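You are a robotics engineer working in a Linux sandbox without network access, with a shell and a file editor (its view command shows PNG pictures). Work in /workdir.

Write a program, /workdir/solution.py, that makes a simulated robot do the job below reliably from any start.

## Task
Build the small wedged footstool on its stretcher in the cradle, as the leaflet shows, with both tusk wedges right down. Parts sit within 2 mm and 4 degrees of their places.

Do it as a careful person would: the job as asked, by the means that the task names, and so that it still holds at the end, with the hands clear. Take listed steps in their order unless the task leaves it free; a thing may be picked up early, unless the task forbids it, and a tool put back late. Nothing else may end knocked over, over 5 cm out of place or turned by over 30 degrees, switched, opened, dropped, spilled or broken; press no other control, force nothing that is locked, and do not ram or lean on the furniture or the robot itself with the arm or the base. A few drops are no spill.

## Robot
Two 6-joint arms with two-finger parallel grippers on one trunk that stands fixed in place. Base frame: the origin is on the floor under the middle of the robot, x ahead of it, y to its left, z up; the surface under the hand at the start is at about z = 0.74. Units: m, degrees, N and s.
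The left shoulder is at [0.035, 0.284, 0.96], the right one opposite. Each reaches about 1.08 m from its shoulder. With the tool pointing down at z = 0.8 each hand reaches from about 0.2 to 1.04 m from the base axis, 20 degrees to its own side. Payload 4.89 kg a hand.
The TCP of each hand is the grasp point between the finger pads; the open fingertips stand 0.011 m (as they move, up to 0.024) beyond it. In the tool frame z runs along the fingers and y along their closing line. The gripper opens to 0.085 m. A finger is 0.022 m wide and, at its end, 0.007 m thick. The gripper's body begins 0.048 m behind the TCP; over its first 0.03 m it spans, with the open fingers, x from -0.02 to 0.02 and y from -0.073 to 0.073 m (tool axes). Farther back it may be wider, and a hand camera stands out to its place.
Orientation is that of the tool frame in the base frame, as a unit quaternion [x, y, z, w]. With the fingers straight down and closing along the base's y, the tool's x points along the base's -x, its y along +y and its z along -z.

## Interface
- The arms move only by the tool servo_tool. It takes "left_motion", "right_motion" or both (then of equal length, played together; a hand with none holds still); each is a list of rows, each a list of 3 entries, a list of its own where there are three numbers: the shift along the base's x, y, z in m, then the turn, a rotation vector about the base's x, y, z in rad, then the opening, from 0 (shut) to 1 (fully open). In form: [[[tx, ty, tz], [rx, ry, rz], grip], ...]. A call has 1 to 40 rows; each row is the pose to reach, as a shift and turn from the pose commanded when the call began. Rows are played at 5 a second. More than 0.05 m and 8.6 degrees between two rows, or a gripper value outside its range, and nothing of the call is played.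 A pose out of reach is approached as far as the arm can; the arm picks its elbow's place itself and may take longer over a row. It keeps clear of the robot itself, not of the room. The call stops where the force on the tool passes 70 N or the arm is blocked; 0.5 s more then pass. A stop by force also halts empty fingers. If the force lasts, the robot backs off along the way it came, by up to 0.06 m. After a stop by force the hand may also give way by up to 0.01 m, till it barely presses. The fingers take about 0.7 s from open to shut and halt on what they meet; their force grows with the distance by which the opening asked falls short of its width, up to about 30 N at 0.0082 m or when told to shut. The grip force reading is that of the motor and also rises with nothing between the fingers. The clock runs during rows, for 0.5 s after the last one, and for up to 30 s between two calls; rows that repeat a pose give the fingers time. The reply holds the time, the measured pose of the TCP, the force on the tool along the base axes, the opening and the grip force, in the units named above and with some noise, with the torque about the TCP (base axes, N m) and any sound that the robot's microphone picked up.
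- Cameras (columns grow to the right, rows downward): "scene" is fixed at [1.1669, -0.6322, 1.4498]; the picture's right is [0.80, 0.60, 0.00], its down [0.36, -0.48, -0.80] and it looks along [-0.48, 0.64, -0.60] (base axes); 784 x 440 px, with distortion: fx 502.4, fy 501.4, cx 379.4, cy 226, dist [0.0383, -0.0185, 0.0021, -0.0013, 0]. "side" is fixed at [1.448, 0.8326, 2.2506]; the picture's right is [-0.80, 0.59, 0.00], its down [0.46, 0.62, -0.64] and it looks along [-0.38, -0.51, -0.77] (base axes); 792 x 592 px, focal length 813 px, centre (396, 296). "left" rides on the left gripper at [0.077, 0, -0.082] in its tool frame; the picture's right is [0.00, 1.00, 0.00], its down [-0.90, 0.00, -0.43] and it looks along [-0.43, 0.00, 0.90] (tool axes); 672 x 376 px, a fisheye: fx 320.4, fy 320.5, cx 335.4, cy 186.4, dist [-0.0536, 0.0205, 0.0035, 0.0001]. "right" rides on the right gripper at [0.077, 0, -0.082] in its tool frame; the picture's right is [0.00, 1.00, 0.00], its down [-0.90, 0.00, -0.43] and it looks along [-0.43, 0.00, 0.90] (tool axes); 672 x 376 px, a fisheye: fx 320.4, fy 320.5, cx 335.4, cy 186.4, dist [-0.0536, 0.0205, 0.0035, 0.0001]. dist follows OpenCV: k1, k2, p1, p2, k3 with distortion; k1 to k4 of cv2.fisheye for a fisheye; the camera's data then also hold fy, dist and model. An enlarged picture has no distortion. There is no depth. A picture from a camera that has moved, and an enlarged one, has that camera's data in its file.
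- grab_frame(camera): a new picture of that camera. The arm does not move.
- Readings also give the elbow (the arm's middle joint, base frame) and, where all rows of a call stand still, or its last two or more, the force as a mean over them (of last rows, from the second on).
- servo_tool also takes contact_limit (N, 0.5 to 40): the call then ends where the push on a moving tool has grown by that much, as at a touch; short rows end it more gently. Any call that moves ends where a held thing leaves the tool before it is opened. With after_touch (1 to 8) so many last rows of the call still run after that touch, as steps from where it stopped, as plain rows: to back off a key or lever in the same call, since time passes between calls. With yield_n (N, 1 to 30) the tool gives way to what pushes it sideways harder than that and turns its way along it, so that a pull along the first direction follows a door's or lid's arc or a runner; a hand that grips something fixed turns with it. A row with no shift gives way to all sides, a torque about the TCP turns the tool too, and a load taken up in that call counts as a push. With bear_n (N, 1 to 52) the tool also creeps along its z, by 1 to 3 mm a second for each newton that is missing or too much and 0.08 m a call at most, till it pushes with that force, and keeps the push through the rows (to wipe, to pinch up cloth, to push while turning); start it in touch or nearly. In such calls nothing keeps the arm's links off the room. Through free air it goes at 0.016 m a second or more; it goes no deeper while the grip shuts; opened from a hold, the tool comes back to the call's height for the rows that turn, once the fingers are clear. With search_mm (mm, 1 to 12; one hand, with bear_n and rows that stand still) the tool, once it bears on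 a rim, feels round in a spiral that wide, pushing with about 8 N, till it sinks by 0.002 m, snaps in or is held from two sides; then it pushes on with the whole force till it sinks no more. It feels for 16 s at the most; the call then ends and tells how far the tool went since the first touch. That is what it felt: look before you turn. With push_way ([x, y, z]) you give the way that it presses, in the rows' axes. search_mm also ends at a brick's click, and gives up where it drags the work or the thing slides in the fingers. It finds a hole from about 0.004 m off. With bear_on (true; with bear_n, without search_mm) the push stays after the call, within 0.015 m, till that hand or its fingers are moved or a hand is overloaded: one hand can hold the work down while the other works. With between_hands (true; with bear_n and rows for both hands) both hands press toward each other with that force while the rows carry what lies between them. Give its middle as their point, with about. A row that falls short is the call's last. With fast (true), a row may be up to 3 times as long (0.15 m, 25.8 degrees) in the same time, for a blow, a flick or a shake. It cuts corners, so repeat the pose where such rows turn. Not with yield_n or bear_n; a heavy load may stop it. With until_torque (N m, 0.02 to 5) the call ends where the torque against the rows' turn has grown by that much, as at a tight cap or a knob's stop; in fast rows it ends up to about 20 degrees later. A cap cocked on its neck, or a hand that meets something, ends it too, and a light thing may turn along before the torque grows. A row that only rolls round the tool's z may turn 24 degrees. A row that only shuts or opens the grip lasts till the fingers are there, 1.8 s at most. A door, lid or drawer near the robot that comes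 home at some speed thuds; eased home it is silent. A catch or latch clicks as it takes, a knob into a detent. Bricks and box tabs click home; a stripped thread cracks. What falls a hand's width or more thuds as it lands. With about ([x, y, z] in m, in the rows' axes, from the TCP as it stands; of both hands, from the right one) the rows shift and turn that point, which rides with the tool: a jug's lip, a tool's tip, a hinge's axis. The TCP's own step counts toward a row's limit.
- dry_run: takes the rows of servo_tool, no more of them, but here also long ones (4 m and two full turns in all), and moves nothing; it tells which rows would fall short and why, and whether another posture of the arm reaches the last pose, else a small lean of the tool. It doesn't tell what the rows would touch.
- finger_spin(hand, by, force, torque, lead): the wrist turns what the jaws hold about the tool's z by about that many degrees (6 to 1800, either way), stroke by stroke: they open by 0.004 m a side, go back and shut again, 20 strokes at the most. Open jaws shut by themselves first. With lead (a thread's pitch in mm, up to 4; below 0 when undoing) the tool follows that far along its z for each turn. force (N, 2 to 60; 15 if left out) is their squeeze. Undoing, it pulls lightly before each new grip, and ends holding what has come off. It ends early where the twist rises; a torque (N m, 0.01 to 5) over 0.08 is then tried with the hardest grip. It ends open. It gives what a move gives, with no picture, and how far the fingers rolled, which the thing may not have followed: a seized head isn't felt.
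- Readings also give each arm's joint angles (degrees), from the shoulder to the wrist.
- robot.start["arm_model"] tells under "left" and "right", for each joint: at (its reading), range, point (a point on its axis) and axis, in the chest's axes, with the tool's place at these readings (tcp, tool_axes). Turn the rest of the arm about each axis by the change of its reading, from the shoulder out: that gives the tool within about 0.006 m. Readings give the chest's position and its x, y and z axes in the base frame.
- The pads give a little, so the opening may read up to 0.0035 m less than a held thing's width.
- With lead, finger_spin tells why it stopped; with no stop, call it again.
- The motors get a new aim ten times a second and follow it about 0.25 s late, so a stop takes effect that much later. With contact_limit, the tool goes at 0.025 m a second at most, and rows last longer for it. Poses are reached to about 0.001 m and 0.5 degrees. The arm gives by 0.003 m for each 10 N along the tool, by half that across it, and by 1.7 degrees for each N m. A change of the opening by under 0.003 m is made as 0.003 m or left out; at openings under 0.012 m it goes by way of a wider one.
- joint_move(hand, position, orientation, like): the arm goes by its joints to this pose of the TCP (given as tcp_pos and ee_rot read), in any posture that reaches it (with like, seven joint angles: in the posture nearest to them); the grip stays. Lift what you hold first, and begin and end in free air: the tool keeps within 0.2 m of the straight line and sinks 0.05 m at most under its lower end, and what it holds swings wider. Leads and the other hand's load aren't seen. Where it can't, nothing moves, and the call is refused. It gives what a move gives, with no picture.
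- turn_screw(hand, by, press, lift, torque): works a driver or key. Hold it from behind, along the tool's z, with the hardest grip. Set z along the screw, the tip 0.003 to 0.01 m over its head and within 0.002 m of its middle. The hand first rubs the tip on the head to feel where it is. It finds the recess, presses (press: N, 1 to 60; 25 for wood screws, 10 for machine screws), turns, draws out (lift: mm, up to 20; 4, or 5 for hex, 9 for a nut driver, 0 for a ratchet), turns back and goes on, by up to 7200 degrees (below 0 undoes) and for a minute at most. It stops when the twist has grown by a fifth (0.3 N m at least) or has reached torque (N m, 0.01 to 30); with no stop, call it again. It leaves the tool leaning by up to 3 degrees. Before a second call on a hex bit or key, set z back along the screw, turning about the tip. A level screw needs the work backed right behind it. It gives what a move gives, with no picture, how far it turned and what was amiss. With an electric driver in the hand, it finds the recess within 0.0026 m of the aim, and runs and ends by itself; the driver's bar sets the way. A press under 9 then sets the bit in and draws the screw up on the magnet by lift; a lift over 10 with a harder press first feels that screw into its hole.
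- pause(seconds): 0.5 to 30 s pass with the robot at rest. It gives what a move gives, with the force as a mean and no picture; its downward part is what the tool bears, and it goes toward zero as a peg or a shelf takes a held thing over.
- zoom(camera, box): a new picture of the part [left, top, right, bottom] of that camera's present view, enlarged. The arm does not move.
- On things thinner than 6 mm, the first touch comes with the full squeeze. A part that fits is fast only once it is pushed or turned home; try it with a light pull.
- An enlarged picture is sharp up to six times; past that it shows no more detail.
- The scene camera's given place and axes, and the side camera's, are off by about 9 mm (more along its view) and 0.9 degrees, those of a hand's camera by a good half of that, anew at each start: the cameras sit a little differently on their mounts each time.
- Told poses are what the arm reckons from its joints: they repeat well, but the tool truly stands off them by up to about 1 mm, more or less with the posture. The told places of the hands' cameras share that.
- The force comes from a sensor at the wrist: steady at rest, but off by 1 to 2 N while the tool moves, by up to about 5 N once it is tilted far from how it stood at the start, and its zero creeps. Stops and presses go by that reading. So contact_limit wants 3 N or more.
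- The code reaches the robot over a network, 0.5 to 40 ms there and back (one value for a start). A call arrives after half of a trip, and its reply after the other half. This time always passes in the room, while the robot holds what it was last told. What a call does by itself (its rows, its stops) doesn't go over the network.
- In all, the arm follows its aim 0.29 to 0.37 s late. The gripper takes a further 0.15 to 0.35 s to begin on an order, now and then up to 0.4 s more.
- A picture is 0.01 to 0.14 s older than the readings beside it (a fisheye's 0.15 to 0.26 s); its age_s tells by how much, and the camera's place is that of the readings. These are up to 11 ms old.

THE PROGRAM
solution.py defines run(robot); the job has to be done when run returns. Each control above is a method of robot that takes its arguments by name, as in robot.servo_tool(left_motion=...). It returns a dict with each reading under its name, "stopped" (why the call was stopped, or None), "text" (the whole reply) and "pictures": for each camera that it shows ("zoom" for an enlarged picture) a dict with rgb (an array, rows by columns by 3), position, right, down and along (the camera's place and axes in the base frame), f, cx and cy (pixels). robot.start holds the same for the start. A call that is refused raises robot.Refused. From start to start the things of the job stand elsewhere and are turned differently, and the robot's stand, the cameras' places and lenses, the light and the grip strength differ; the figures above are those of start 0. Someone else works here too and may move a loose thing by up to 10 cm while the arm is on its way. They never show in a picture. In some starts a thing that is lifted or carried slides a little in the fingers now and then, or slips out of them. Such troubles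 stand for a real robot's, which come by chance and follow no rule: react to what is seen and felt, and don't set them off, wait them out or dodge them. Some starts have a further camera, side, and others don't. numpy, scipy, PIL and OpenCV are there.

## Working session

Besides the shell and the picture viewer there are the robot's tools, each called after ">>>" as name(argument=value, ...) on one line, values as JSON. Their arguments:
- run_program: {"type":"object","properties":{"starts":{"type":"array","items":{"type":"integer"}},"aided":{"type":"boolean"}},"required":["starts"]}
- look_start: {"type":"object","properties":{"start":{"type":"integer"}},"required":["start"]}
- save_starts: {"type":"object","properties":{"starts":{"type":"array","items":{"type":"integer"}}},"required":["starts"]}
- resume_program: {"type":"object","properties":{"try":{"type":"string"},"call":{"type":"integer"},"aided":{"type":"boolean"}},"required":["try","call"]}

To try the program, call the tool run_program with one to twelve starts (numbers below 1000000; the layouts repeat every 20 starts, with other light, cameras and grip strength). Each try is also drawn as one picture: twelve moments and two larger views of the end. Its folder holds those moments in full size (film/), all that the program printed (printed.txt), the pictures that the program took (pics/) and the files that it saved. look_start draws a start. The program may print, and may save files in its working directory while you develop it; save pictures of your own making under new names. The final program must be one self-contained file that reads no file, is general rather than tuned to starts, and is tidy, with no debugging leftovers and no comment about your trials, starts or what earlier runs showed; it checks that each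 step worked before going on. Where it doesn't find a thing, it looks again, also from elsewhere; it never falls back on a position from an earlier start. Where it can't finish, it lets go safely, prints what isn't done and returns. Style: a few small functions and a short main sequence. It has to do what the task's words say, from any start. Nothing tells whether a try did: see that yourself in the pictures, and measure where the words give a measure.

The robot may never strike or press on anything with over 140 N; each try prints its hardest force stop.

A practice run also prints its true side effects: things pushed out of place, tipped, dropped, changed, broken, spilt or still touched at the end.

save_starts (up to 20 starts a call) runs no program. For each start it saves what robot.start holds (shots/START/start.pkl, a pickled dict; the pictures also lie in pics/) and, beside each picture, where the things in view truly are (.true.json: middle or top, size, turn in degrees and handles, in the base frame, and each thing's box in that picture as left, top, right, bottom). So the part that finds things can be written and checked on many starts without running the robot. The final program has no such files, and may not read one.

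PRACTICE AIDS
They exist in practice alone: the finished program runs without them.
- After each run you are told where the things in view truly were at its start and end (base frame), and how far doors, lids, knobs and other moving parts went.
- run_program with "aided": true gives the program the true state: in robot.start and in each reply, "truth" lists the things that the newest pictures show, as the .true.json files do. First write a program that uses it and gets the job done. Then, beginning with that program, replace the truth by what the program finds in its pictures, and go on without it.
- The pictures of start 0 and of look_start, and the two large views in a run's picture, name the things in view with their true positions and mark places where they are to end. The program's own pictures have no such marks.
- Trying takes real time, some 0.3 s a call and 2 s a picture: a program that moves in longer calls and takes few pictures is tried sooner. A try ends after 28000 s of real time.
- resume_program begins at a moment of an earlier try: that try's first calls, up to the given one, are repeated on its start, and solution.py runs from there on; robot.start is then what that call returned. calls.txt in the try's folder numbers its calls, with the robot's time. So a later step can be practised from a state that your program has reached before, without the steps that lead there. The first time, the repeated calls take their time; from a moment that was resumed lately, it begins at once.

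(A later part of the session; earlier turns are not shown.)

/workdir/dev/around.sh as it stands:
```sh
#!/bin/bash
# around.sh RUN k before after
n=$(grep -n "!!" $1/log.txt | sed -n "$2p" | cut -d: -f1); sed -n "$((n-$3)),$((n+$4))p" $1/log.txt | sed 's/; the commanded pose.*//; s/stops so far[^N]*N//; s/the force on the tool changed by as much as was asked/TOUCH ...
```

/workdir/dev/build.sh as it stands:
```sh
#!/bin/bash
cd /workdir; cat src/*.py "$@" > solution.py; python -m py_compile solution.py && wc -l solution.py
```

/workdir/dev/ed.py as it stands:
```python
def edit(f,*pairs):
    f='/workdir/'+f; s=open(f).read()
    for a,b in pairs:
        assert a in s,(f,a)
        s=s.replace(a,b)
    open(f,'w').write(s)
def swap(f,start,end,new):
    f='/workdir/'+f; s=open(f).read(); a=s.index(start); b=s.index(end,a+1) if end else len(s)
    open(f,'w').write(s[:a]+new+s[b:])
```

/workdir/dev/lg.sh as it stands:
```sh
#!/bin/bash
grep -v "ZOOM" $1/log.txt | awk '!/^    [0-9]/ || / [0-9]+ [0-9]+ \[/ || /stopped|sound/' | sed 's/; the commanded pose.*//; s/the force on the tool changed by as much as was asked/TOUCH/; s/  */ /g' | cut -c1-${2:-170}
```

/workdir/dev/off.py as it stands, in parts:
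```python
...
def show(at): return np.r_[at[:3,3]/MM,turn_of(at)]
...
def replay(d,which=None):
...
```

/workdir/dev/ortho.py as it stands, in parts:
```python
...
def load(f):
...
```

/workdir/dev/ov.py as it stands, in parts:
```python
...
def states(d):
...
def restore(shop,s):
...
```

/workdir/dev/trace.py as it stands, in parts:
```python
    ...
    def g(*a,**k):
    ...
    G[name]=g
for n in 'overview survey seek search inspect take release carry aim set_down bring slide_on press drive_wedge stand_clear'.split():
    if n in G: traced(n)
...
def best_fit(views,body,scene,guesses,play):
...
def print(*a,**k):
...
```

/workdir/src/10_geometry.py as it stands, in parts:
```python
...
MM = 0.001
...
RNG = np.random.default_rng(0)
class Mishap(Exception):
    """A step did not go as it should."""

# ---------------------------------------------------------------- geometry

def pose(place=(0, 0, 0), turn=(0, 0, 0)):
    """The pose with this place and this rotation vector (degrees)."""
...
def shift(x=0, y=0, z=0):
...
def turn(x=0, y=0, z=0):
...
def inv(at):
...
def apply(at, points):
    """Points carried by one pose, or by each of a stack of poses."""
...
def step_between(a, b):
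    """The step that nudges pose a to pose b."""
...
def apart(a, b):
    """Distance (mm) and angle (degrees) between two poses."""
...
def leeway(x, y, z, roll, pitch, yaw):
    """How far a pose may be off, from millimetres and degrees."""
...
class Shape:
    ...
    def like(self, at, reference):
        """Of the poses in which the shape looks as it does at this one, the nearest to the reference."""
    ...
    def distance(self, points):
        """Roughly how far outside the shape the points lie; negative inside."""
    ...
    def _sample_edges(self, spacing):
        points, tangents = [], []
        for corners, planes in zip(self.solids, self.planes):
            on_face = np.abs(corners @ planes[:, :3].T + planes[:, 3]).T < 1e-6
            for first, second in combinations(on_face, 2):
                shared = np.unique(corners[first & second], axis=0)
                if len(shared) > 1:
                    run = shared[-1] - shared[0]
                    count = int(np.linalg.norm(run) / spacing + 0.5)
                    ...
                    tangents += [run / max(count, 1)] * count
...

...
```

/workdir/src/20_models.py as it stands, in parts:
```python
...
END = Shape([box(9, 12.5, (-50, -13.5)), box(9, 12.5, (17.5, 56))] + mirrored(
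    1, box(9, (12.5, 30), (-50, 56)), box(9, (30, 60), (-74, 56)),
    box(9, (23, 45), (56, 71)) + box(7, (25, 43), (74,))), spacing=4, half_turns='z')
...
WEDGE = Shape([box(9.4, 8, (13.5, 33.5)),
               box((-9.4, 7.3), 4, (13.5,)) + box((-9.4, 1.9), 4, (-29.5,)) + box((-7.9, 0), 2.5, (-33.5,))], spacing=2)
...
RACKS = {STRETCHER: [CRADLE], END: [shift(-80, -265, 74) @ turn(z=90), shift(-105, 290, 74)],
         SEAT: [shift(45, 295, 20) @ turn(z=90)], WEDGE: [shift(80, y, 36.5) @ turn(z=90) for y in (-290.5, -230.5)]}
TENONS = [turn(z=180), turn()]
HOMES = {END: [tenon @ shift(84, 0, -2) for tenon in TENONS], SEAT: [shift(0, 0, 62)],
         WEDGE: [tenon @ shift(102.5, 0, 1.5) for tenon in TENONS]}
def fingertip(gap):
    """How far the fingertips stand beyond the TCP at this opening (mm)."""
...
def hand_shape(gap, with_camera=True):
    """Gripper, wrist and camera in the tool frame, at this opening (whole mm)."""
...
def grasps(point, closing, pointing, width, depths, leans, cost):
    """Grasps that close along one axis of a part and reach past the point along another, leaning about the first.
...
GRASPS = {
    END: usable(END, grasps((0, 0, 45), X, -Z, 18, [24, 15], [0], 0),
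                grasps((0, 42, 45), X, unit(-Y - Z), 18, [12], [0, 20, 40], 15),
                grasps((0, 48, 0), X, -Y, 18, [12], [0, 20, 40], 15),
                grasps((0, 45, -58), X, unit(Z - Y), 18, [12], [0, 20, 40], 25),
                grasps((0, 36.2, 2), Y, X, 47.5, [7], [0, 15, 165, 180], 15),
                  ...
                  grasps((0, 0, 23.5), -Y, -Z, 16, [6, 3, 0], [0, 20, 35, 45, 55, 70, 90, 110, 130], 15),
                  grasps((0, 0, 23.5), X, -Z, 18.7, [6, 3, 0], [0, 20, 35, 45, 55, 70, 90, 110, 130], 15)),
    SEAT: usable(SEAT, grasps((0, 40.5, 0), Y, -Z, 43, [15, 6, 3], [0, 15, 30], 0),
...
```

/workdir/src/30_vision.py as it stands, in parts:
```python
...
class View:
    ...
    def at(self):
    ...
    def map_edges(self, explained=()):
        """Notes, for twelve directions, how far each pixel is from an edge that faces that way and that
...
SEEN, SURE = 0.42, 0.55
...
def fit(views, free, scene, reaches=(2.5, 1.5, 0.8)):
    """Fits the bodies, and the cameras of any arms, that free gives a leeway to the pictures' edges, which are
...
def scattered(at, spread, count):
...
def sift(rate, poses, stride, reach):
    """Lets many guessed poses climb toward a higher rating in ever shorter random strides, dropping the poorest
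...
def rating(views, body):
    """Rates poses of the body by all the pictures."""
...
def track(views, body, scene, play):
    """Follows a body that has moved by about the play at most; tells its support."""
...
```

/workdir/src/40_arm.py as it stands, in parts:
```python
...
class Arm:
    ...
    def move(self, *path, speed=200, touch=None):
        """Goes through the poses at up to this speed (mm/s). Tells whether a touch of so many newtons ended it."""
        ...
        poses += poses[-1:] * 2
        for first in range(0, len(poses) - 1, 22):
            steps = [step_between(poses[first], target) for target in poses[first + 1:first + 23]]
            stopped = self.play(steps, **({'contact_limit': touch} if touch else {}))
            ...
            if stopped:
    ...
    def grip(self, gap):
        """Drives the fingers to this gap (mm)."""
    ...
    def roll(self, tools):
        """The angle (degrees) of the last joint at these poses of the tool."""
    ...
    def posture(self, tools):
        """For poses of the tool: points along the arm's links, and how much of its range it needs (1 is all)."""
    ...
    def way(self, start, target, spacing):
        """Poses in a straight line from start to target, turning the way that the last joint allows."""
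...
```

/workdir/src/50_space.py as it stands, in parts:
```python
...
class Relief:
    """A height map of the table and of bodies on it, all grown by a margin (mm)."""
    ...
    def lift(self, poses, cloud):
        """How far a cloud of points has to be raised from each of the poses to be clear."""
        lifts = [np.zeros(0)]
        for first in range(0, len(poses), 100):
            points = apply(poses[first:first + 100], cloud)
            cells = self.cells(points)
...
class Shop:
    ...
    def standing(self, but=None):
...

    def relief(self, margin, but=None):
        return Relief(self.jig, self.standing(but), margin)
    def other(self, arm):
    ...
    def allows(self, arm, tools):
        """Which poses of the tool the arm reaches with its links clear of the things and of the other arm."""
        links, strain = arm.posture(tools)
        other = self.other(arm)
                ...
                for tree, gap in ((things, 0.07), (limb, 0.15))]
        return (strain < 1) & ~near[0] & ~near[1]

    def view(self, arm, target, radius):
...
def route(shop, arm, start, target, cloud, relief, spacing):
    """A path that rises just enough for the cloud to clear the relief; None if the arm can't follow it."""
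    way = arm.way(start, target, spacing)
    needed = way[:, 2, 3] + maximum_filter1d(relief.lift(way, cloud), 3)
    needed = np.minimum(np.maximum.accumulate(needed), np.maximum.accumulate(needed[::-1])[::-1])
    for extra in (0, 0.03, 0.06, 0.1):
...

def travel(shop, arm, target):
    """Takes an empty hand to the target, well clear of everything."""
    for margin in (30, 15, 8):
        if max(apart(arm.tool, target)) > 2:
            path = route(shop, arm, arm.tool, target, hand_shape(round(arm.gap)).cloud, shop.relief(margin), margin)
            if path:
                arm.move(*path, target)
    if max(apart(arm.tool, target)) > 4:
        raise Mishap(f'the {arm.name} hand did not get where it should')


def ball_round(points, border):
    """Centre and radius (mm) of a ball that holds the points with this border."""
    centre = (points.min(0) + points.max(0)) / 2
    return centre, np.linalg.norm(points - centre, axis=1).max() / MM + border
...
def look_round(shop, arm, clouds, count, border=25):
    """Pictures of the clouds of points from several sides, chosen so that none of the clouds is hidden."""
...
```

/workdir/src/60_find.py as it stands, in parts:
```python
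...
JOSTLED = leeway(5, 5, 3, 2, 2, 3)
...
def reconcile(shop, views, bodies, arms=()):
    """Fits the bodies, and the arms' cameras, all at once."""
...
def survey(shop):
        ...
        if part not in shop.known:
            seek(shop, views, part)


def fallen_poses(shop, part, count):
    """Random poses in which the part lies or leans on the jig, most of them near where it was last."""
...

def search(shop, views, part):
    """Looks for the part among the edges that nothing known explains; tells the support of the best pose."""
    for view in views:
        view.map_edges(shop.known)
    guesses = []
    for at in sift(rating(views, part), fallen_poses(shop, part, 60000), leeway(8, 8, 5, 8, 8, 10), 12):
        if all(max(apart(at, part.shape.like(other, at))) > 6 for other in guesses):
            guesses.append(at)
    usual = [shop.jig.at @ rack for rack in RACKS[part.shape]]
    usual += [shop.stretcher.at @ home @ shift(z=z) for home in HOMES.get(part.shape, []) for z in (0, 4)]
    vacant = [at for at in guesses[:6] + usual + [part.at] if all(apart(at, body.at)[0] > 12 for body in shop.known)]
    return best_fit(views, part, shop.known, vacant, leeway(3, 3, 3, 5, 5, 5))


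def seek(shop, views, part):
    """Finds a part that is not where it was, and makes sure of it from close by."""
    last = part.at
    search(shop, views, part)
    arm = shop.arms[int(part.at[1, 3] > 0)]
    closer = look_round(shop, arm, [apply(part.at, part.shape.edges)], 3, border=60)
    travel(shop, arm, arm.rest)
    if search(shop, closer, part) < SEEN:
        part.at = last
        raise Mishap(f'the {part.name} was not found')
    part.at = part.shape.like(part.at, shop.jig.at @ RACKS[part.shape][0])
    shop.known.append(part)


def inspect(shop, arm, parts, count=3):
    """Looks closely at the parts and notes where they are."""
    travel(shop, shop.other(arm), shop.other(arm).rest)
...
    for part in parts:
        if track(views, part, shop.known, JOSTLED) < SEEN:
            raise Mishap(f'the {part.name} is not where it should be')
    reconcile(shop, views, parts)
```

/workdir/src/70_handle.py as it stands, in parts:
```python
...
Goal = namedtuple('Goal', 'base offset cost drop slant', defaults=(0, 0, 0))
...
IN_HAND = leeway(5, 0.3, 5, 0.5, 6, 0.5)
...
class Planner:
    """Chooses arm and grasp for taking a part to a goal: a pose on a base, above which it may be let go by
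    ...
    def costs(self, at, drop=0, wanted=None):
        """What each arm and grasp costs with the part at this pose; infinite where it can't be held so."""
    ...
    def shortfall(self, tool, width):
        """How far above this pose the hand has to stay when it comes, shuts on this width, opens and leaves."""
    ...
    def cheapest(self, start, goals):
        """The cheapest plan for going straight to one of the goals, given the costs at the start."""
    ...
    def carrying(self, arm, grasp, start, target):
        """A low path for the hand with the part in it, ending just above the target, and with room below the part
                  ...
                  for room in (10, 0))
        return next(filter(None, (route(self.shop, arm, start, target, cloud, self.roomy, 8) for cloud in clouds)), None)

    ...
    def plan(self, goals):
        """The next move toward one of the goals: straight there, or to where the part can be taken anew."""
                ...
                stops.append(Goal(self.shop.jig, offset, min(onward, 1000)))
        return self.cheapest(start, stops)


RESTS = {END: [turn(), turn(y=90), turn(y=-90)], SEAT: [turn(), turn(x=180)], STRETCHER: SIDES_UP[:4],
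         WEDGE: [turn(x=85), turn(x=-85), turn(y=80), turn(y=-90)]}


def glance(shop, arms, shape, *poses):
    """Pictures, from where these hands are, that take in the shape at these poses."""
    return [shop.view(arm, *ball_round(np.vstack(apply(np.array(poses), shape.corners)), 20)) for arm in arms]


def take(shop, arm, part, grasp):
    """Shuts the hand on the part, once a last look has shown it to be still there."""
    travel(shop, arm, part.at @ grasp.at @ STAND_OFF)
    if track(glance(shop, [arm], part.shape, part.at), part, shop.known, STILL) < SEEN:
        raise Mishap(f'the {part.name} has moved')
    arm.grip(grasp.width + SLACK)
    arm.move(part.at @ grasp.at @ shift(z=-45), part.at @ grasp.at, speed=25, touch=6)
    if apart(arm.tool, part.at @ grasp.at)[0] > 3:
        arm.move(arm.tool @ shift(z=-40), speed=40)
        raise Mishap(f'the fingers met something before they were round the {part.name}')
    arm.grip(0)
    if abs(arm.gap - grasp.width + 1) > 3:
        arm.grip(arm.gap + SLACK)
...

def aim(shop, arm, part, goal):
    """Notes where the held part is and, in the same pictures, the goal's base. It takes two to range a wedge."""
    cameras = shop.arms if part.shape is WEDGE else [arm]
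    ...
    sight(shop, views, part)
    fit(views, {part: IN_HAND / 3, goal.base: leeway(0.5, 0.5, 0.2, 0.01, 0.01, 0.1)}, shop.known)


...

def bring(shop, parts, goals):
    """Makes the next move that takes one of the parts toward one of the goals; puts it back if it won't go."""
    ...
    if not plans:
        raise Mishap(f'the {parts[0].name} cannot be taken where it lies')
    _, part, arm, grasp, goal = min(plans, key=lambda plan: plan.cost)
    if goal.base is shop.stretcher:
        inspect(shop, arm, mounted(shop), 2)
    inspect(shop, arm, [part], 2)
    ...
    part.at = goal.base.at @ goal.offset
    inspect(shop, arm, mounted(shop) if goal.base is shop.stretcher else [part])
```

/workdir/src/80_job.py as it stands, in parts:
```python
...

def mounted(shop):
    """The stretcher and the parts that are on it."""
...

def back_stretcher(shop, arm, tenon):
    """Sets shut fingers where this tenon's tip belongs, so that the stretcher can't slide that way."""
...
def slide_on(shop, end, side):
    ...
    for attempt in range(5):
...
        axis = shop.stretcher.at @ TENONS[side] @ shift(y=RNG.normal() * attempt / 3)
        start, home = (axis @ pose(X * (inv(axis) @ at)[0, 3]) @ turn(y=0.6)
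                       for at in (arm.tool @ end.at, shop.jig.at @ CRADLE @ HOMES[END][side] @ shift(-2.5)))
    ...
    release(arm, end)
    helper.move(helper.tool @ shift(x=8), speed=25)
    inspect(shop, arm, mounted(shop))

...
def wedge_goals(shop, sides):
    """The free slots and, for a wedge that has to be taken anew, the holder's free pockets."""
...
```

View /tmp/s.png

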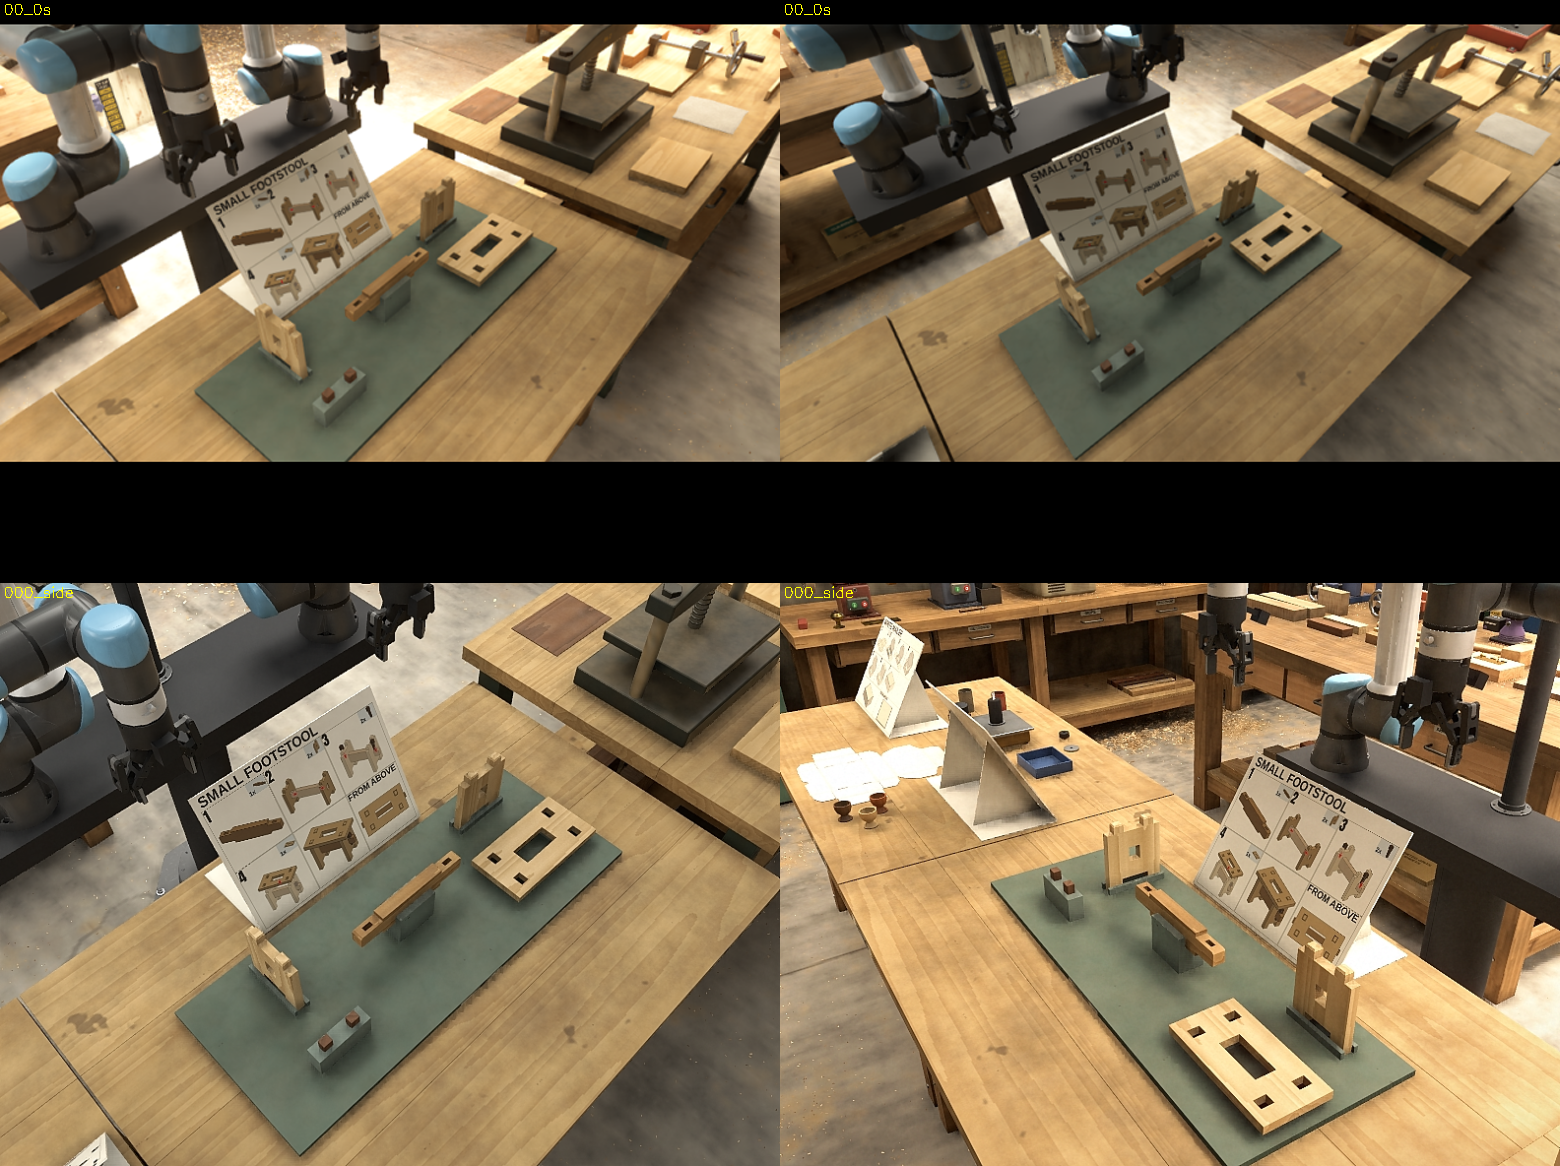

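```bash
cd /workdir/dev && cat > p2.py <<'E'
from ov import *
d='../runs/014_start16'
shop,views=replay(d,[0]); S=states(d); restore(shop,S[4])
for a in shop.arms: a.tool=a.rest
w=shop.wedges[1]; P=Planner(shop,w); p=P.plan(wedge_goals(shop,{1})); arm=p.arm
T=p.goal.base.at@p.goal.offset@p.grasp.at
path=P.carrying(arm,p.grasp,w.at@p.grasp.at,T)
print(np.c_[np.array(path)[-6:,:3,3]/MM,arm.posture(np.array(path[-6:]))[1],arm.roll(np.array(path[-6:]))], shop.allows(arm,np.array(path[-6:])))
for d in ('../runs/014_start10','../runs/014_start12'):
    shop,views=replay(d,[0]); S=states(d); restore(shop,S[-1])
    for a in shop.arms: a.tool=a.rest
    w=min(shop.wedges,key=lambda w:w.at[2,3]); print(show(w.at)); print(w.at[:3,:3])
    P=Planner(shop,w); c=P.costs(w.at)
    for i in np.argsort(c)[:8]:
        if np.isfinite(c[i]): print(round(c[i]),P.holds[i][0].name,show(P.holds[i][1].at),P.holds[i][1].width,(w.at@P.holds[i][1].at)[:3,2])
    sf=[(round(P.shortfall(w.at@g.at,g.width)/MM,1),g.width,g.cost,(w.at@g.at)[:3,2]) for g in GRASPS[WEDGE] if (w.at@g.at)[2,2]<-0.45]
    for s in sorted(sf,key=lambda s:s[0])[:8]: print(s)
E
python p2.py
```

```text
[[751.52  43.01 971.57   0.98 117.31]
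 [749.26  50.6  971.57   0.98 117.86]
 [746.99  58.18 971.57   0.99 118.42]
 [744.72  65.76 971.57   0.99 118.97]
 [742.46  73.34 971.57   0.99 119.52]
 [740.19  80.92 971.57   1.   120.08]] [ True  True  True  True  True  True]
[ 783.19 -249.17  758.7   -37.63   96.91 -105.25]
[[-0.73  0.07  0.68]
 [-0.69 -0.05 -0.73]
 [-0.01 -1.    0.09]]
(np.float64(3.7), 18.7, 54.5, array([ 0.3 , -0.3 , -0.91]))
(np.float64(6.4), 18.7, 48.5, array([ 0.3 , -0.3 , -0.91]))
(np.float64(10.8), 18.7, 42.5, array([ 0.3 , -0.3 , -0.91]))
(np.float64(33.4), 18.7, 49.5, array([ 0.07, -0.05, -1.  ]))
(np.float64(33.4), 18.7, 61.5, array([ 0.07, -0.05, -1.  ]))
(np.float64(36.4), 18.7, 43.5, array([ 0.07, -0.05, -1.  ]))
(np.float64(36.4), 18.7, 55.5, array([ 0.07, -0.05, -1.  ]))
(np.float64(37.3), 18.7, 66.5, array([ 0.3 , -0.3 , -0.91]))
[ 792.2  -258.72  757.62  -32.33  106.53 -116.94]
[[-0.87 -0.03  0.49]
 [-0.49 -0.1  -0.87]
 [ 0.07 -0.99  0.07]]
(np.float64(42.7), 18.7, 54.5, array([ 0.14, -0.39, -0.91]))
(np.float64(42.7), 18.7, 66.5, array([ 0.14, -0.39, -0.91]))
(np.float64(43.3), 18.7, 49.5, array([-0.03, -0.1 , -0.99]))
(np.float64(43.3), 18.7, 61.5, array([-0.03, -0.1 , -0.99]))
(np.float64(45.4), 18.7, 48.5, array([ 0.14, -0.39, -0.91]))
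(np.float64(45.4), 18.7, 60.5, array([ 0.14, -0.39, -0.91]))
(np.float64(46.2), 18.7, 56.5, array([-0.19,  0.2 , -0.96]))
(np.float64(46.3), 18.7, 43.5, array([-0.03, -0.1 , -0.99]))
```

```bash
cd /workdir && dev/lg.sh runs/014_start15 170 | awk '/!! Mishap/{p++} p==1' | grep -v "fit end\|fit stretcher\|> inspect\|^ end\|fit seat\|leaflet\|held 1" | head -50; dev/around.sh runs/014_start15 1 5 0; dev/around.sh runs/014_start10 1 7 0; dev/around.sh runs/014_start12 4 7 0
```

```text
!! Mishap: stopped in row 6 (right hand): the held thing left the tool
> stand_clear
> survey
> overview
 fit wedge 3 sup 0.78 moved [ 0.2 -0.1 -0.2 -0. 0. -0.1] err [0.8 0.1 0.3] true [0.84, -0.32, 0.788] yaw 90.0 tilt 0
 fit wedge 3 sup 0.23 moved [-11.7 -9.5 -2.1 -0. -0. 0.2] err [-11.4 -9.5 43. ] true [0.84, -0.26, 0.788] yaw 90.0 tilt 0
> seek wedge
> search wedge
 fit wedge 12 sup 0.82 moved [ 0.4 0.3 -44.6 -0. -0. 0.8] err [0.7 0.3 0.5] true [0.84, -0.26, 0.788] yaw 90.0 tilt 0
< search 0.82 4.5s
> search wedge
 fit wedge 12 sup 0.84 moved [-0. 0.1 0.1 0. -0. -0.8] err [0.7 0.4 0.6] true [0.84, -0.26, 0.788] yaw 90.0 tilt 0
< search 0.84 1.9s
== STEP t 522.3 str [-0. 0.5 0.3 -0. 0. -0.2]
> bring [wedge wedge]
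 fit wedge 3 sup 0.86 moved [-0. -0.3 -0.4 -0. -0. -0.1] err [0.7 0.2 0.2] true [0.84, -0.26, 0.788] yaw 90.0 tilt 0
> take right wedge grasp([ 8. 0. 40. 179. -0. -16.] w16 c2)
 fit wedge 3 sup 0.86 moved [-0.3 -0.1 0. -0. -0. 0. ] err [0.3 0. 0.3] true [0.84, -0.26, 0.788] yaw 90.0 tilt 0
 554.6 right 15 6 [ 840.7 -252.9 828. ] F [0.5, 0.5, 1.5] gap 0.0261 0.0
> set_down right wedge goal(stretcher [104. 0. 2. 0. 0. 0.])
> carry right wedge
 564.4 right 22 4 [ 807.9 -144. 902.2] F [0.7, -0.2, 0.3] gap 0.0158 29.3
 568.3 right 11 4 [ 800.8 -123.1 969.7] F [0.9, 0.2, -0.1] gap 0.0158 28.8
 fit wedge held 3 sup 0.72 moved [-1.3 0.1 0.2 0.1 -0.1 0. ] err [ 0.1 -0.6 -0.4] true [0.801, -0.131, 0.93] yaw 90.0 tilt 0
 575.2 right 21 4 [765.9 -6.6 974.8] F [0.8, 0.1, 0.5] gap 0.0158 28.6
 fit wedge held 3 sup 0.74 moved [ 0.5 0. 0.2 0. 0.2 -0. ] err [ 0.3 -0.7 -0.6] true [0.766, -0.014, 0.935] yaw 90.0 tilt 0
 580.4 right 20 4 [740.9 77.6 977.8] F [0.5, 0.6, 0.5] gap 0.0158 29.4
 fit wedge held 3 sup 0.73 moved [-0.4 -0.4 0.4 -0.1 0. -0. ] err [-0.3 -1.1 -0.9] true [0.741, 0.07, 0.938] yaw 91.0 tilt 0
 585.0 right 17 4 [739.1 82.3 962.3] F [1.0, 0.4, 0.2] gap 0.0158 29.0
< carry True 0.9s
> aim right wedge goal(stretcher [104. 0. 2. 0. 0. 0.])
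 fit wedge held 3 sup 0.71 moved [ 0.9 0. -1.4 -0.2 -0.4 -0. ] err [-0.2 -0.4 -0.1] true [0.739, 0.075, 0.923] yaw 90.0 tilt 0
 590.8 right 22 6 [740.6 84.4 917.6] F [0.8, 0.5, 0.8] gap 0.0158 28.5
 594.7 right 16 6 [740.9 82.2 884.2] F [0.3, 0.3, 0.6] gap 0.0158 28.6
< set_down True 1.5s
> release right wedge
 fit wedge 3 sup 0.78 moved [ 0.2 -0.2 -0.4 -0. 0. -0.1] err [ 0. -0.2 0.8] true [0.74, 0.074, 0.829] yaw 90.0 tilt 0
== STEP t 613.5 str [ 0.2 0.2 0.1 0. -0. -0.3]
 wedge 1 [0.5 0.7 0.3 0. 0. 0.2]
> drive_wedge wedge 1
 630.0 left 11 10 [741.2 78.8 886.6] F [-0.1, -0.7, 2.1] gap 0.0 19.0 stopped in row 10 (left hand): TOUCH
 fit wedge 3 sup 0.77 moved [-0. 0.5 -0.1 -0. -0. 0.2] err [ 0.7 -0.2 0.2] true [0.74, 0.074, 0.829] yaw 90.0 tilt 0
== STEP t 645.2 str [ 0. 0.1 -0.2 0. -0. -0.4]
 wedge 1 [0.5 0.3 0.1 0. 0. 0.3]
> bring [wedge]
 fit wedge 3 sup 0.71 moved [-0.3 0.3 0.2 -0. 0. 0. ] err [ 0.4 -0.1 0.3] true [0.74, 0.074, 0.829] yaw 90.0 tilt 0
 fit wedge 3 sup 0.86 moved [-0.3 0.3 0.1 0. -0. -0.1] err [0.6 0.4 0.5] true [0.84, -0.32, 0.788] yaw 90.0 tilt 0
> take right wedge grasp([ 8. 0. 40. 179. -0. -16.] w16 c2)
 fit wedge 3 sup 0.85 moved [-0.1 -0.2 0. 0. 0. 0. ] err [0.4 0.2 0.5] true [0.84, -0.32, 0.788] yaw 90.0 tilt 0
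 685.8 right 14 6 [ 840.9 -312. 828.6] F [1.2, 0.7, 1.4] gap 0.0264 0.0
 401.6 right 14 6 [ 840.2 -251.8 828.1] F [0.8, 0.4, 0.7] gap 0.0264 0.0
 403.5 right 3 [ 840.3 -251.7 828.4] F [1.7, 0.6, 2.0] gap 0.0158 28.9
> set_down right wedge goal(stretcher [104. 0. 2. 0. 0. 0.])
> carry right wedge
 405.8 right 22 4 [ 840.4 -251.6 873. ] F [0.5, 0.2, 0.0] gap 0.0 23.1 stopped in row 6 (right hand): the held thing left the tool
!! Mishap: stopped in row 6 (right hand): the held thing left the tool
 fit wedge held 3 sup 0.77 moved [-0.1 0.2 0. 1. -0.1 0.3] err [ 0.5 -0.2 -1.1] true [0.825, -0.292, 0.852] yaw 117.0 tilt 5
 fit wedge held 1 sup 0.69 moved [ -0.6 -0. 0.6 31.1 -2.8 177.3] err [ 0.8 -0.8 -1.6] true [0.825, -0.292, 0.852] yaw 117.0 tilt 5
 526.6 right 20 4 [ 809.7 -260.5 892.6] F [0.7, 0.4, 0.3] gap 0.0161 37.6
526.6 ZOOM 65 right carry f 777.7
 fit wedge held 3 sup 0.81 moved [-0.3 0.1 0.1 -0.1 0.1 0. ] err [ 0.3 -0.3 -1.1] true [0.811, -0.264, 0.853] yaw 144.0 tilt 8
 fit wedge held 1 sup 0.68 moved [ -0.5 -0. 0.4 31.2 -2.6 177.3] err [ 0.7 -0.6 -1.6] true [0.811, -0.264, 0.853] yaw 144.0 tilt 8
 531.1 right 20 4 [ 795.4 -234.4 892.8] F [1.0, 0.1, 0.5] gap 0.0 30.1 stopped in row 20 (right hand): the held thing left the tool
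!! Mishap: stopped in row 20 (right hand): the held thing left the tool
 fit wedge held 3 sup 0.74 moved [-0.3 -0.2 0.6 0.4 -0.3 -1. ] err [ 0.4 -0.1 -1.1] true [0.825, -0.293, 0.852] yaw 116.0 tilt 5
 fit wedge held 1 sup 0.65 moved [ -0.4 0. 0.4 -30.4 1.7 -177.4] err [ 0.6 -0.5 -1.5] true [0.825, -0.293, 0.852] yaw 116.0 tilt 5
 912.1 right 20 4 [ 809.7 -261.1 892.1] F [0.3, -1.3, 1.0] gap 0.0161 41.8
912.1 ZOOM 115 right carry f 778.1
 fit wedge held 3 sup 0.74 moved [-0.1 0. 0.6 -0. 0.1 0. ] err [ 0.7 -0.1 -1.5] true [0.81, -0.265, 0.852] yaw 143.0 tilt 8
 fit wedge held 1 sup 0.63 moved [ -0.5 0. 0.4 -30.4 1.7 -177.4] err [ 1. -0.4 -1.9] true [0.81, -0.265, 0.852] yaw 143.0 tilt 8
 916.4 right 20 4 [ 796.3 -237. 891.8] F [0.1, -0.9, 1.4] gap 0.0 30.4 stopped in row 18 (right hand): the held thing left the tool
!! Mishap: stopped in row 18 (right hand): the held thing left the tool
```

```bash
cd /workdir && cat > /tmp/e.py <<'E'
import sys; sys.path.insert(0,'/workdir/dev')
from ed import *
edit('src/50_space.py',
 ("""    needed = way[:, 2, 3] + maximum_filter1d(relief.lift(way, cloud), 3)
""","""    lift = relief.lift(way, cloud)
    needed = np.maximum(way[:, 2, 3], maximum_filter1d((way[:, 2, 3] + lift) * (lift > 0), 3))
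"""),
 ("""        \"\"\"Which poses of the tool the arm reaches with its links clear of the things and of the other arm.\"\"\"
""","""        \"\"\"Which poses of the tool the arm reaches with its links clear of the things and of the other arm, and
        without straying toward whatever stands beside the jig.\"\"\"
"""),
 ("""        return (strain < 1) & ~near[0] & ~near[1]
""","""        outward = arm.side * np.hstack([links, apply(tools, [[0, 0, 0], arm.mount[:3, 3]])])[..., 1]
        bound = max(arm.side * self.jig.at[1, 3] + 0.5, arm.side * arm.rest[1, 3] + 0.05)
        return (strain < 1) & ~near[0] & ~near[1] & (outward < bound).all(1)
"""))
swap('src/50_space.py','def travel(','def ball_round','''def travel(shop, arm, target):
    """Takes an empty hand to the target, well clear of everything."""
    if max(apart(arm.tool, target)) < 2:
        return
    cloud = hand_shape(round(arm.gap)).cloud
    path = first(route(shop, arm, arm.tool, target, cloud, shop.relief(margin), margin) for margin in (30, 15, 8))
    if not path:
        raise Mishap(f'there is no free way for the {arm.name} hand')
    arm.move(*path, target)
    if max(apart(arm.tool, target)) > 4 or np.linalg.norm(arm.force) > 12:
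        raise Mishap(f'the {arm.name} hand was held up')


''')
edit('src/10_geometry.py',('''# ---------------------------------------------------------------- geometry
''','''def first(candidates):
    """The first of the candidates that is of any use, or None."""
    return next(filter(None, candidates), None)


# ---------------------------------------------------------------- geometry
'''),("for first, second in combinations(on_face, 2):\n                shared = np.unique(corners[first & second], axis=0)","for one, another in combinations(on_face, 2):\n                shared = np.unique(corners[one & another], axis=0)"))
edit('src/40_arm.py',("""        for first in range(0, len(poses) - 1, 22):
            steps = [step_between(poses[first], target) for target in poses[first + 1:first + 23]]""","""        for done in range(0, len(poses) - 1, 22):
            steps = [step_between(poses[done], target) for target in poses[done + 1:done + 23]]"""))
edit('src/50_space.py',("""        for first in range(0, len(poses), 100):
            points = apply(poses[first:first + 100], cloud)""","""        for done in range(0, len(poses), 100):
            points = apply(poses[done:done + 100], cloud)"""))
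edit('src/70_handle.py',("return next(filter(None, (route(self.shop, arm, start, target, cloud, self.roomy, 8) for cloud in clouds)), None)","return first(route(self.shop, arm, start, target, cloud, self.roomy, 8) for cloud in clouds)"))
edit('src/20_models.py',("""X, -Z, 18.7, [6, 3, 0], [0, 20, 35, 45, 55, 70, 90, 110, 130], 15)),""","""X, -Z, 18.7, [6, 3, 0], [0, 20, 35, 45, 55, 70, 90, 110, 130], 15),
                  grasps((-3.3, 0, -22), X, Z, 13, [6, 3, 0], [35, 50, 70, 90], 60),
                  grasps((-3.3, 0, -22), Y, Z, 8, [4, 1, -2], [35, 50, 70, 90], 60),
                  *[grasps((-3, 0, 0), Z, way, 67, [5, 2], [0, 20, 40], 70) for way in (X, -X, Y, -Y)]),"""))
E
python /tmp/e.py; cd dev; cat > p3.py <<'E'
from ov import *
d='../runs/014_start10'
shop,views=replay(d,[0]); S=states(d); restore(shop,S[-1])
for a in shop.arms: a.tool=a.rest
w=min(shop.wedges,key=lambda w:w.at[2,3]); P=Planner(shop,w); print(len(P.holds))
im=np.zeros((900,500,3),'u1')
def px(p): q=apply(inv(shop.jig.at),p)/MM; return np.int32(np.c_[q[:,0]+250,450-q[:,1]])
for b in shop.standing(w):
    for c in b.shape.solids: cv2.polylines(im,[cv2.convexHull(px(apply(b.at,c)))],True,(120,120,120))
n=bad=0; t=time.time(); B=[]
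while n<200:
    side=RESTS[WEDGE][RNG.integers(4)]; ly=turn(z=RNG.uniform(0,360))@side
    at=shop.jig.at@shift(RNG.uniform(-80,120),RNG.uniform(-330,180))@pose(-Z*apply(ly,WEDGE.corners)[:,2].min())@ly
    pts=apply(shift(z=0.5)@at,WEDGE.cloud)
    if min(b.shape.distance(apply(inv(b.at),pts)).min() for b in shop.standing(w))<0: continue
    n+=1; ok=np.isfinite(P.costs(at)).any(); bad+=not ok
    if not ok: B.append(at)
    for c in WEDGE.solids: cv2.polylines(im,[cv2.convexHull(px(apply(at,c)))],True,(0,90,0) if ok else (0,0,255))
print(n,bad,time.time()-t); cv2.imwrite('/tmp/s.png',cv2.resize(cv2.rotate(im,cv2.ROTATE_90_COUNTERCLOCKWISE),None,fx=1.3,fy=1.3)); pickle.dump(B,open('/tmp/bad.pkl','wb'))
E
python p3.py
```

```text
796
200 75 11.632858514785767
```

View /tmp/s.png

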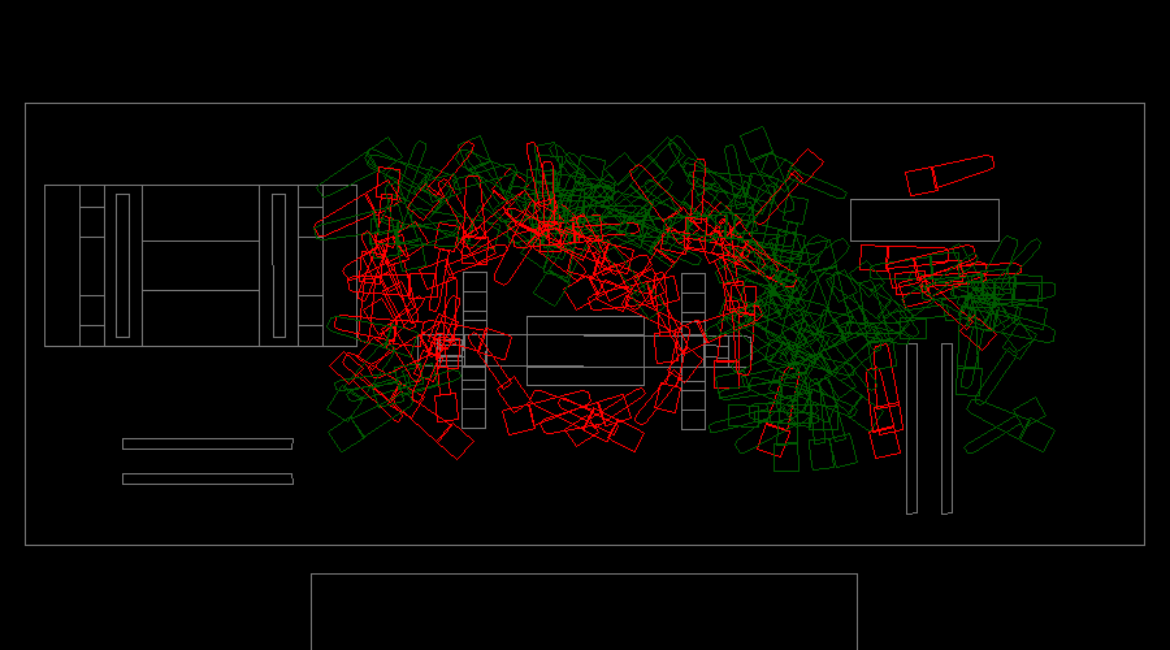

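```bash
cd /workdir && cat > /tmp/e.py <<'E'
import sys; sys.path.insert(0,'/workdir/dev')
from ed import *
swap('src/60_find.py','def search(',None,'''def search(shop, views, part):
    """Looks for the part among the edges that nothing else explains; tells the support of the best pose."""
    others = shop.standing(but=part)
    for view in views:
        view.map_edges(others)
    guesses = []
    for at in sift(rating(views, part), fallen_poses(shop, part, 60000), leeway(8, 8, 5, 8, 8, 10), 12):
        if all(max(apart(at, part.shape.like(other, at))) > 6 for other in guesses):
            guesses.append(at)
    guesses = guesses[:6] + [guesses[0] @ turn(z=180), part.at] + [shop.jig.at @ rack for rack in RACKS[part.shape]]
    guesses += [shop.stretcher.at @ home @ shift(z=z) for home in HOMES.get(part.shape, []) for z in (0, 4)]
    vacant = [at for at in guesses if all(apart(at, body.at)[0] > 12 for body in others)]
    return best_fit(views, part, others, vacant, leeway(3, 3, 3, 5, 5, 5))


def seek(shop, part):
    """Finds a part from close by that is somewhere near where it is thought to be, however it lies."""
    last, arm = part.at, shop.arms[int(part.at[1, 3] > 0)]
    travel(shop, shop.other(arm), shop.other(arm).rest)
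    views = look_round(shop, arm, [apply(part.at, part.shape.edges)], 3, border=60)
    travel(shop, arm, arm.rest)
    if search(shop, views, part) < SEEN:
        part.at = last
        raise Mishap(f'the {part.name} was not found')
    part.at = part.shape.like(part.at, shop.jig.at @ RACKS[part.shape][0])


def inspect(shop, arm, parts, count=3):
    """Looks closely at the parts and notes where they are; what else is on the stretcher is taken to go with it."""
    travel(shop, shop.other(arm), shop.other(arm).rest)
    riders = {part: inv(shop.stretcher.at) @ part.at for part in shop.mounted() if part not in parts}
    views = look_round(shop, arm, [apply(part.at, part.shape.edges) for part in parts], count)
    for part in parts:
        if track(views, part, shop.known, JOSTLED) < SEEN:
            raise Mishap(f'the {part.name} is not where it should be')
    reconcile(shop, views, parts)
    for part, place in riders.items():
        part.at = shop.stretcher.at @ place


''')
edit('src/60_find.py',("""            seek(shop, views, part)
""","""            last = part.at
            if search(shop, views, part) < SEEN:
                part.at = last
            seek(shop, part)
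            shop.known.append(part)
"""))
edit('src/50_space.py',("""    def relief(self""","""    def mounted(self, but=()):
        \"\"\"The stretcher and the parts that are on it.\"\"\"
        return [part for part in self.parts if part not in but and apart(part.at, self.stretcher.at)[0] < 125]

    def relief(self"""))
swap('src/80_job.py','def mounted(','def back_stretcher','')
edit('src/80_job.py',
 ("    helper.move(helper.tool @ shift(x=8), speed=25)\n    inspect(shop, arm, mounted(shop))","    helper.move(helper.tool @ shift(x=8), speed=25)\n    inspect(shop, arm, shop.mounted(but=shop.wedges))"),
 ("    inspect(shop, arm, mounted(shop))","    inspect(shop, arm, shop.mounted(but=set(shop.wedges) - {wedge}))"),
 ("""        aim(shop, arm, end, Goal(shop.stretcher, HOMES[END][side]))
        axis = shop.stretcher.at @ TENONS[side] @ shift(y=RNG.normal() * attempt / 3)
""","""        axis = aim(shop, arm, end, Goal(shop.stretcher, HOMES[END][side])) @ shift(y=RNG.normal() * attempt / 3)
"""))
edit('src/70_handle.py',
 ('''    """Notes where the held part is and, in the same pictures, the goal's base. It takes two to range a wedge."""''',
  '''    """Sights the held part, and tells where the same pictures show its goal. It takes two to range a wedge."""'''),
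 ("""    fit(views, {part: IN_HAND / 3, goal.base: leeway(0.5, 0.5, 0.2, 0.01, 0.01, 0.1)}, shop.known)
""","""    before = goal.base.at
    fit(views, {part: IN_HAND / 3, goal.base: leeway(0.5, 0.5, 0.2, 0.01, 0.01, 0.1)}, shop.known)
    seen, goal.base.at = goal.base.at, before
    return seen @ goal.offset
"""),
 ("""        aim(shop, arm, part, goal)
        place = scattered(goal.base.at @ goal.offset, leeway""","""        place = scattered(aim(shop, arm, part, goal), leeway"""),
 ("""        raise Mishap(f'the {parts[0].name} cannot be taken where it lies')
""","""        return rake(shop, planners[parts[0]], parts[0])
"""),
 ("inspect(shop, arm, mounted(shop), 2)","inspect(shop, arm, shop.mounted(but=shop.wedges), 2)"),
 ("mounted(shop) if goal.base is shop.stretcher else [part])","shop.mounted(but=set(shop.wedges) - {part}) if goal.base is shop.stretcher else [part])"),
 ("""        return self.cheapest(start, stops)
""","""        return self.cheapest(start, stops)

    def way_out(self):
        \"\"\"The shifts along the straight, level way that takes the part farthest from everything else.\"\"\"
        crowded = self.shop.relief(40, but=self.part)
        ways = [[turn(z=yaw) @ shift(length) @ turn(z=-yaw) for length in range(0, 70, 10)] for yaw in range(0, 360, 15)]
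        poses = np.vstack(ways) @ self.part.at
        hindrance = 10 * self.tight.lift(poses, self.part.shape.edges) + crowded.lift(poses, self.part.shape.edges)
        hindrance += 0.3 * np.maximum(np.abs((inv(self.shop.jig.at) @ poses)[:, :2, 3]) - [0.1, 0.35], 0).sum(1)
        return np.array(ways[hindrance.reshape(len(ways), -1).sum(1).argmin()])

    def stroke(self, shifts):
        \"\"\"An arm, and a pose as upright as may be, for shut fingertips that bear on the part through these shifts.\"\"\"
        points = apply(self.part.at, self.part.shape.cloud)
        tops = points[self.part.shape.distance(apply(inv(self.part.at), points - 3.5 * MM * Z)) < -3 * MM]
        for lean in np.linspace(0, 60, 3000) * RNG.choice([-1, 1], 3000):
            tool = pose(RNG.choice(tops), Z * RNG.uniform(0, 360)) @ turn(y=180 + lean)
            tool = tool @ shift(-8 * np.sign(lean), 0, -fingertip(0))
            if not any(self.shortfall(at, 0) for at in shifts @ tool):
                for arm in self.shop.arms:
                    if self.shop.allows(arm, np.array([shift(z=40) @ tool, *shifts @ tool])).all():
                        return arm, tool
        raise Mishap(f'the {self.part.name} cannot be reached where it lies')
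"""),
 ("def bring(",'''def rake(shop, planner, part):
    """Drags a part that lies too near something to be taken into the open, under shut fingertips."""
    shifts = planner.way_out()
    arm, tool = planner.stroke(shifts)
    arm.grip(0)
    travel(shop, arm, shift(z=15) @ tool)
    if arm.move(shift(z=-8) @ tool, speed=10, touch=4):
        arm.move(*shift(z=-2) @ shifts @ arm.tool, speed=20, touch=20)
        part.at = shifts[-1] @ part.at
    arm.move(shift(z=15) @ arm.tool, speed=40)
    seek(shop, part)


def bring('''))
edit('dev/trace.py',("aim set_down bring","aim set_down rake bring"))
E
python /tmp/e.py; cd dev; cat > p4.py <<'E'
from ov import *
d='../runs/014_start10'
shop,views=replay(d,[0]); S=states(d); restore(shop,S[-1])
for a in shop.arms: a.tool=a.rest
w=min(shop.wedges,key=lambda w:w.at[2,3]); P=Planner(shop,w)
im=np.zeros((900,500,3),'u1')
def px(p): q=apply(inv(shop.jig.at),p)/MM; return np.int32(np.c_[q[:,0]+250,450-q[:,1]])
for b in shop.standing(w):
    for c in b.shape.solids: cv2.polylines(im,[cv2.convexHull(px(apply(b.at,c)))],True,(120,120,120))
t=time.time(); L=[]
for at in pickle.load(open('/tmp/bad.pkl','rb'))[:60]:
    w.at=at; s=P.way_out()
    try:
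        arm,tool=P.stroke(s); ok=True; c=apply(tool,hand_shape(0).cloud); L.append((round(np.degrees(np.arccos(-tool[2,2]))),round(Relief(shop.jig,[w],0).lift(tool[None],hand_shape(0).cloud)[0]/MM)))
    except Mishap: ok=False
    for c in WEDGE.solids: cv2.polylines(im,[cv2.convexHull(px(apply(at,c)))],True,(0,120,0) if ok else (0,0,255))
    cv2.arrowedLine(im,tuple(px(at[:3,3])[0]),tuple(px((s[-1]@at)[:3,3])[0]),(255,200,0) if ok else (255,0,255))
print(len(L),L,time.time()-t); cv2.imwrite('/tmp/s.png',cv2.resize(cv2.rotate(im,cv2.ROTATE_90_COUNTERCLOCKWISE)[50:430,200:],None,fx=1.5,fy=1.5))
E
python p4.py
```

```text
46 [(0, 1), (2, 5), (13, 0), (0, 1), (2, 1), (8, 1), (0, 1), (10, 1), (31, 3), (0, 0), (0, 0), (5, 0), (2, 1), (0, 1), (17, 3), (1, 0), (4, 1), (0, 0), (10, 2), (0, 1), (4, 1), (2, 2), (1, 0), (13, 2), (0, 3), (0, 1), (0, 1), (1, 1), (4, 1), (12, 1), (1, 0), (19, 3), (20, 1), (0, 0), (20, 2), (6, 5), (13, 2), (0, 1), (0, 2), (19, 4), (1, 0), (0, 1), (26, 9), (1, 0), (0, 1), (24, 3)] 30.636481523513794
```

View /tmp/s.png

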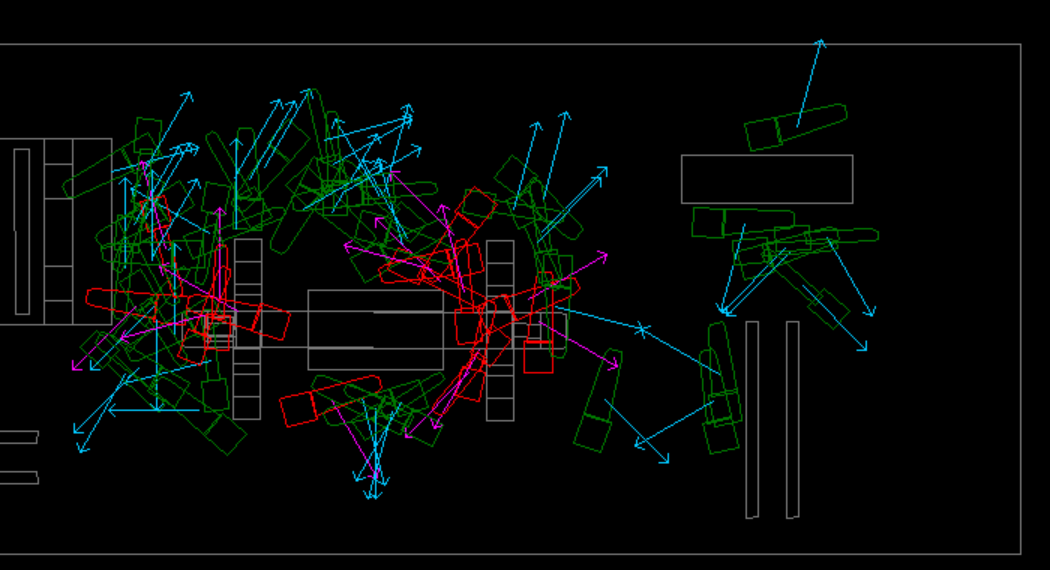

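```bash
cd /workdir && cat > /tmp/e.py <<'E'
import sys; sys.path.insert(0,'/workdir/dev')
from ed import *
edit('src/70_handle.py',("hindrance += 0.3 * np.maximum(np.abs((inv(self.shop.jig.at) @ poses)[:, :2, 3]) - [0.1, 0.35], 0).sum(1)","hindrance += 3 * np.maximum(np.abs((inv(self.shop.jig.at) @ poses)[:, :2, 3]) - [0.125, 0.38], 0).sum(1)"),
("@ turn(y=180 + lean)\n            tool = tool @ shift","@ turn(y=180 + lean)\n            tool = tool @ turn(x=RNG.uniform(-0.5, 0.5) * lean) @ shift"))
E
python /tmp/e.py; dev/build.sh dev/rec.py dev/trace.py; tail -3 runs/014_start12/calls.txt | cut -c1-150;  tail -2 runs/014_start10/calls.txt | cut -c1-150; cd dev; python p4.py | cut -c1-10
```

```text
1324 solution.py
434 1107.7 s zoom
435 1112.9 s servo_tool
436 1115.5 s servo_tool
380 970.2 s zoom
381 973.4 s servo_tool
48 [(1, 1)
```

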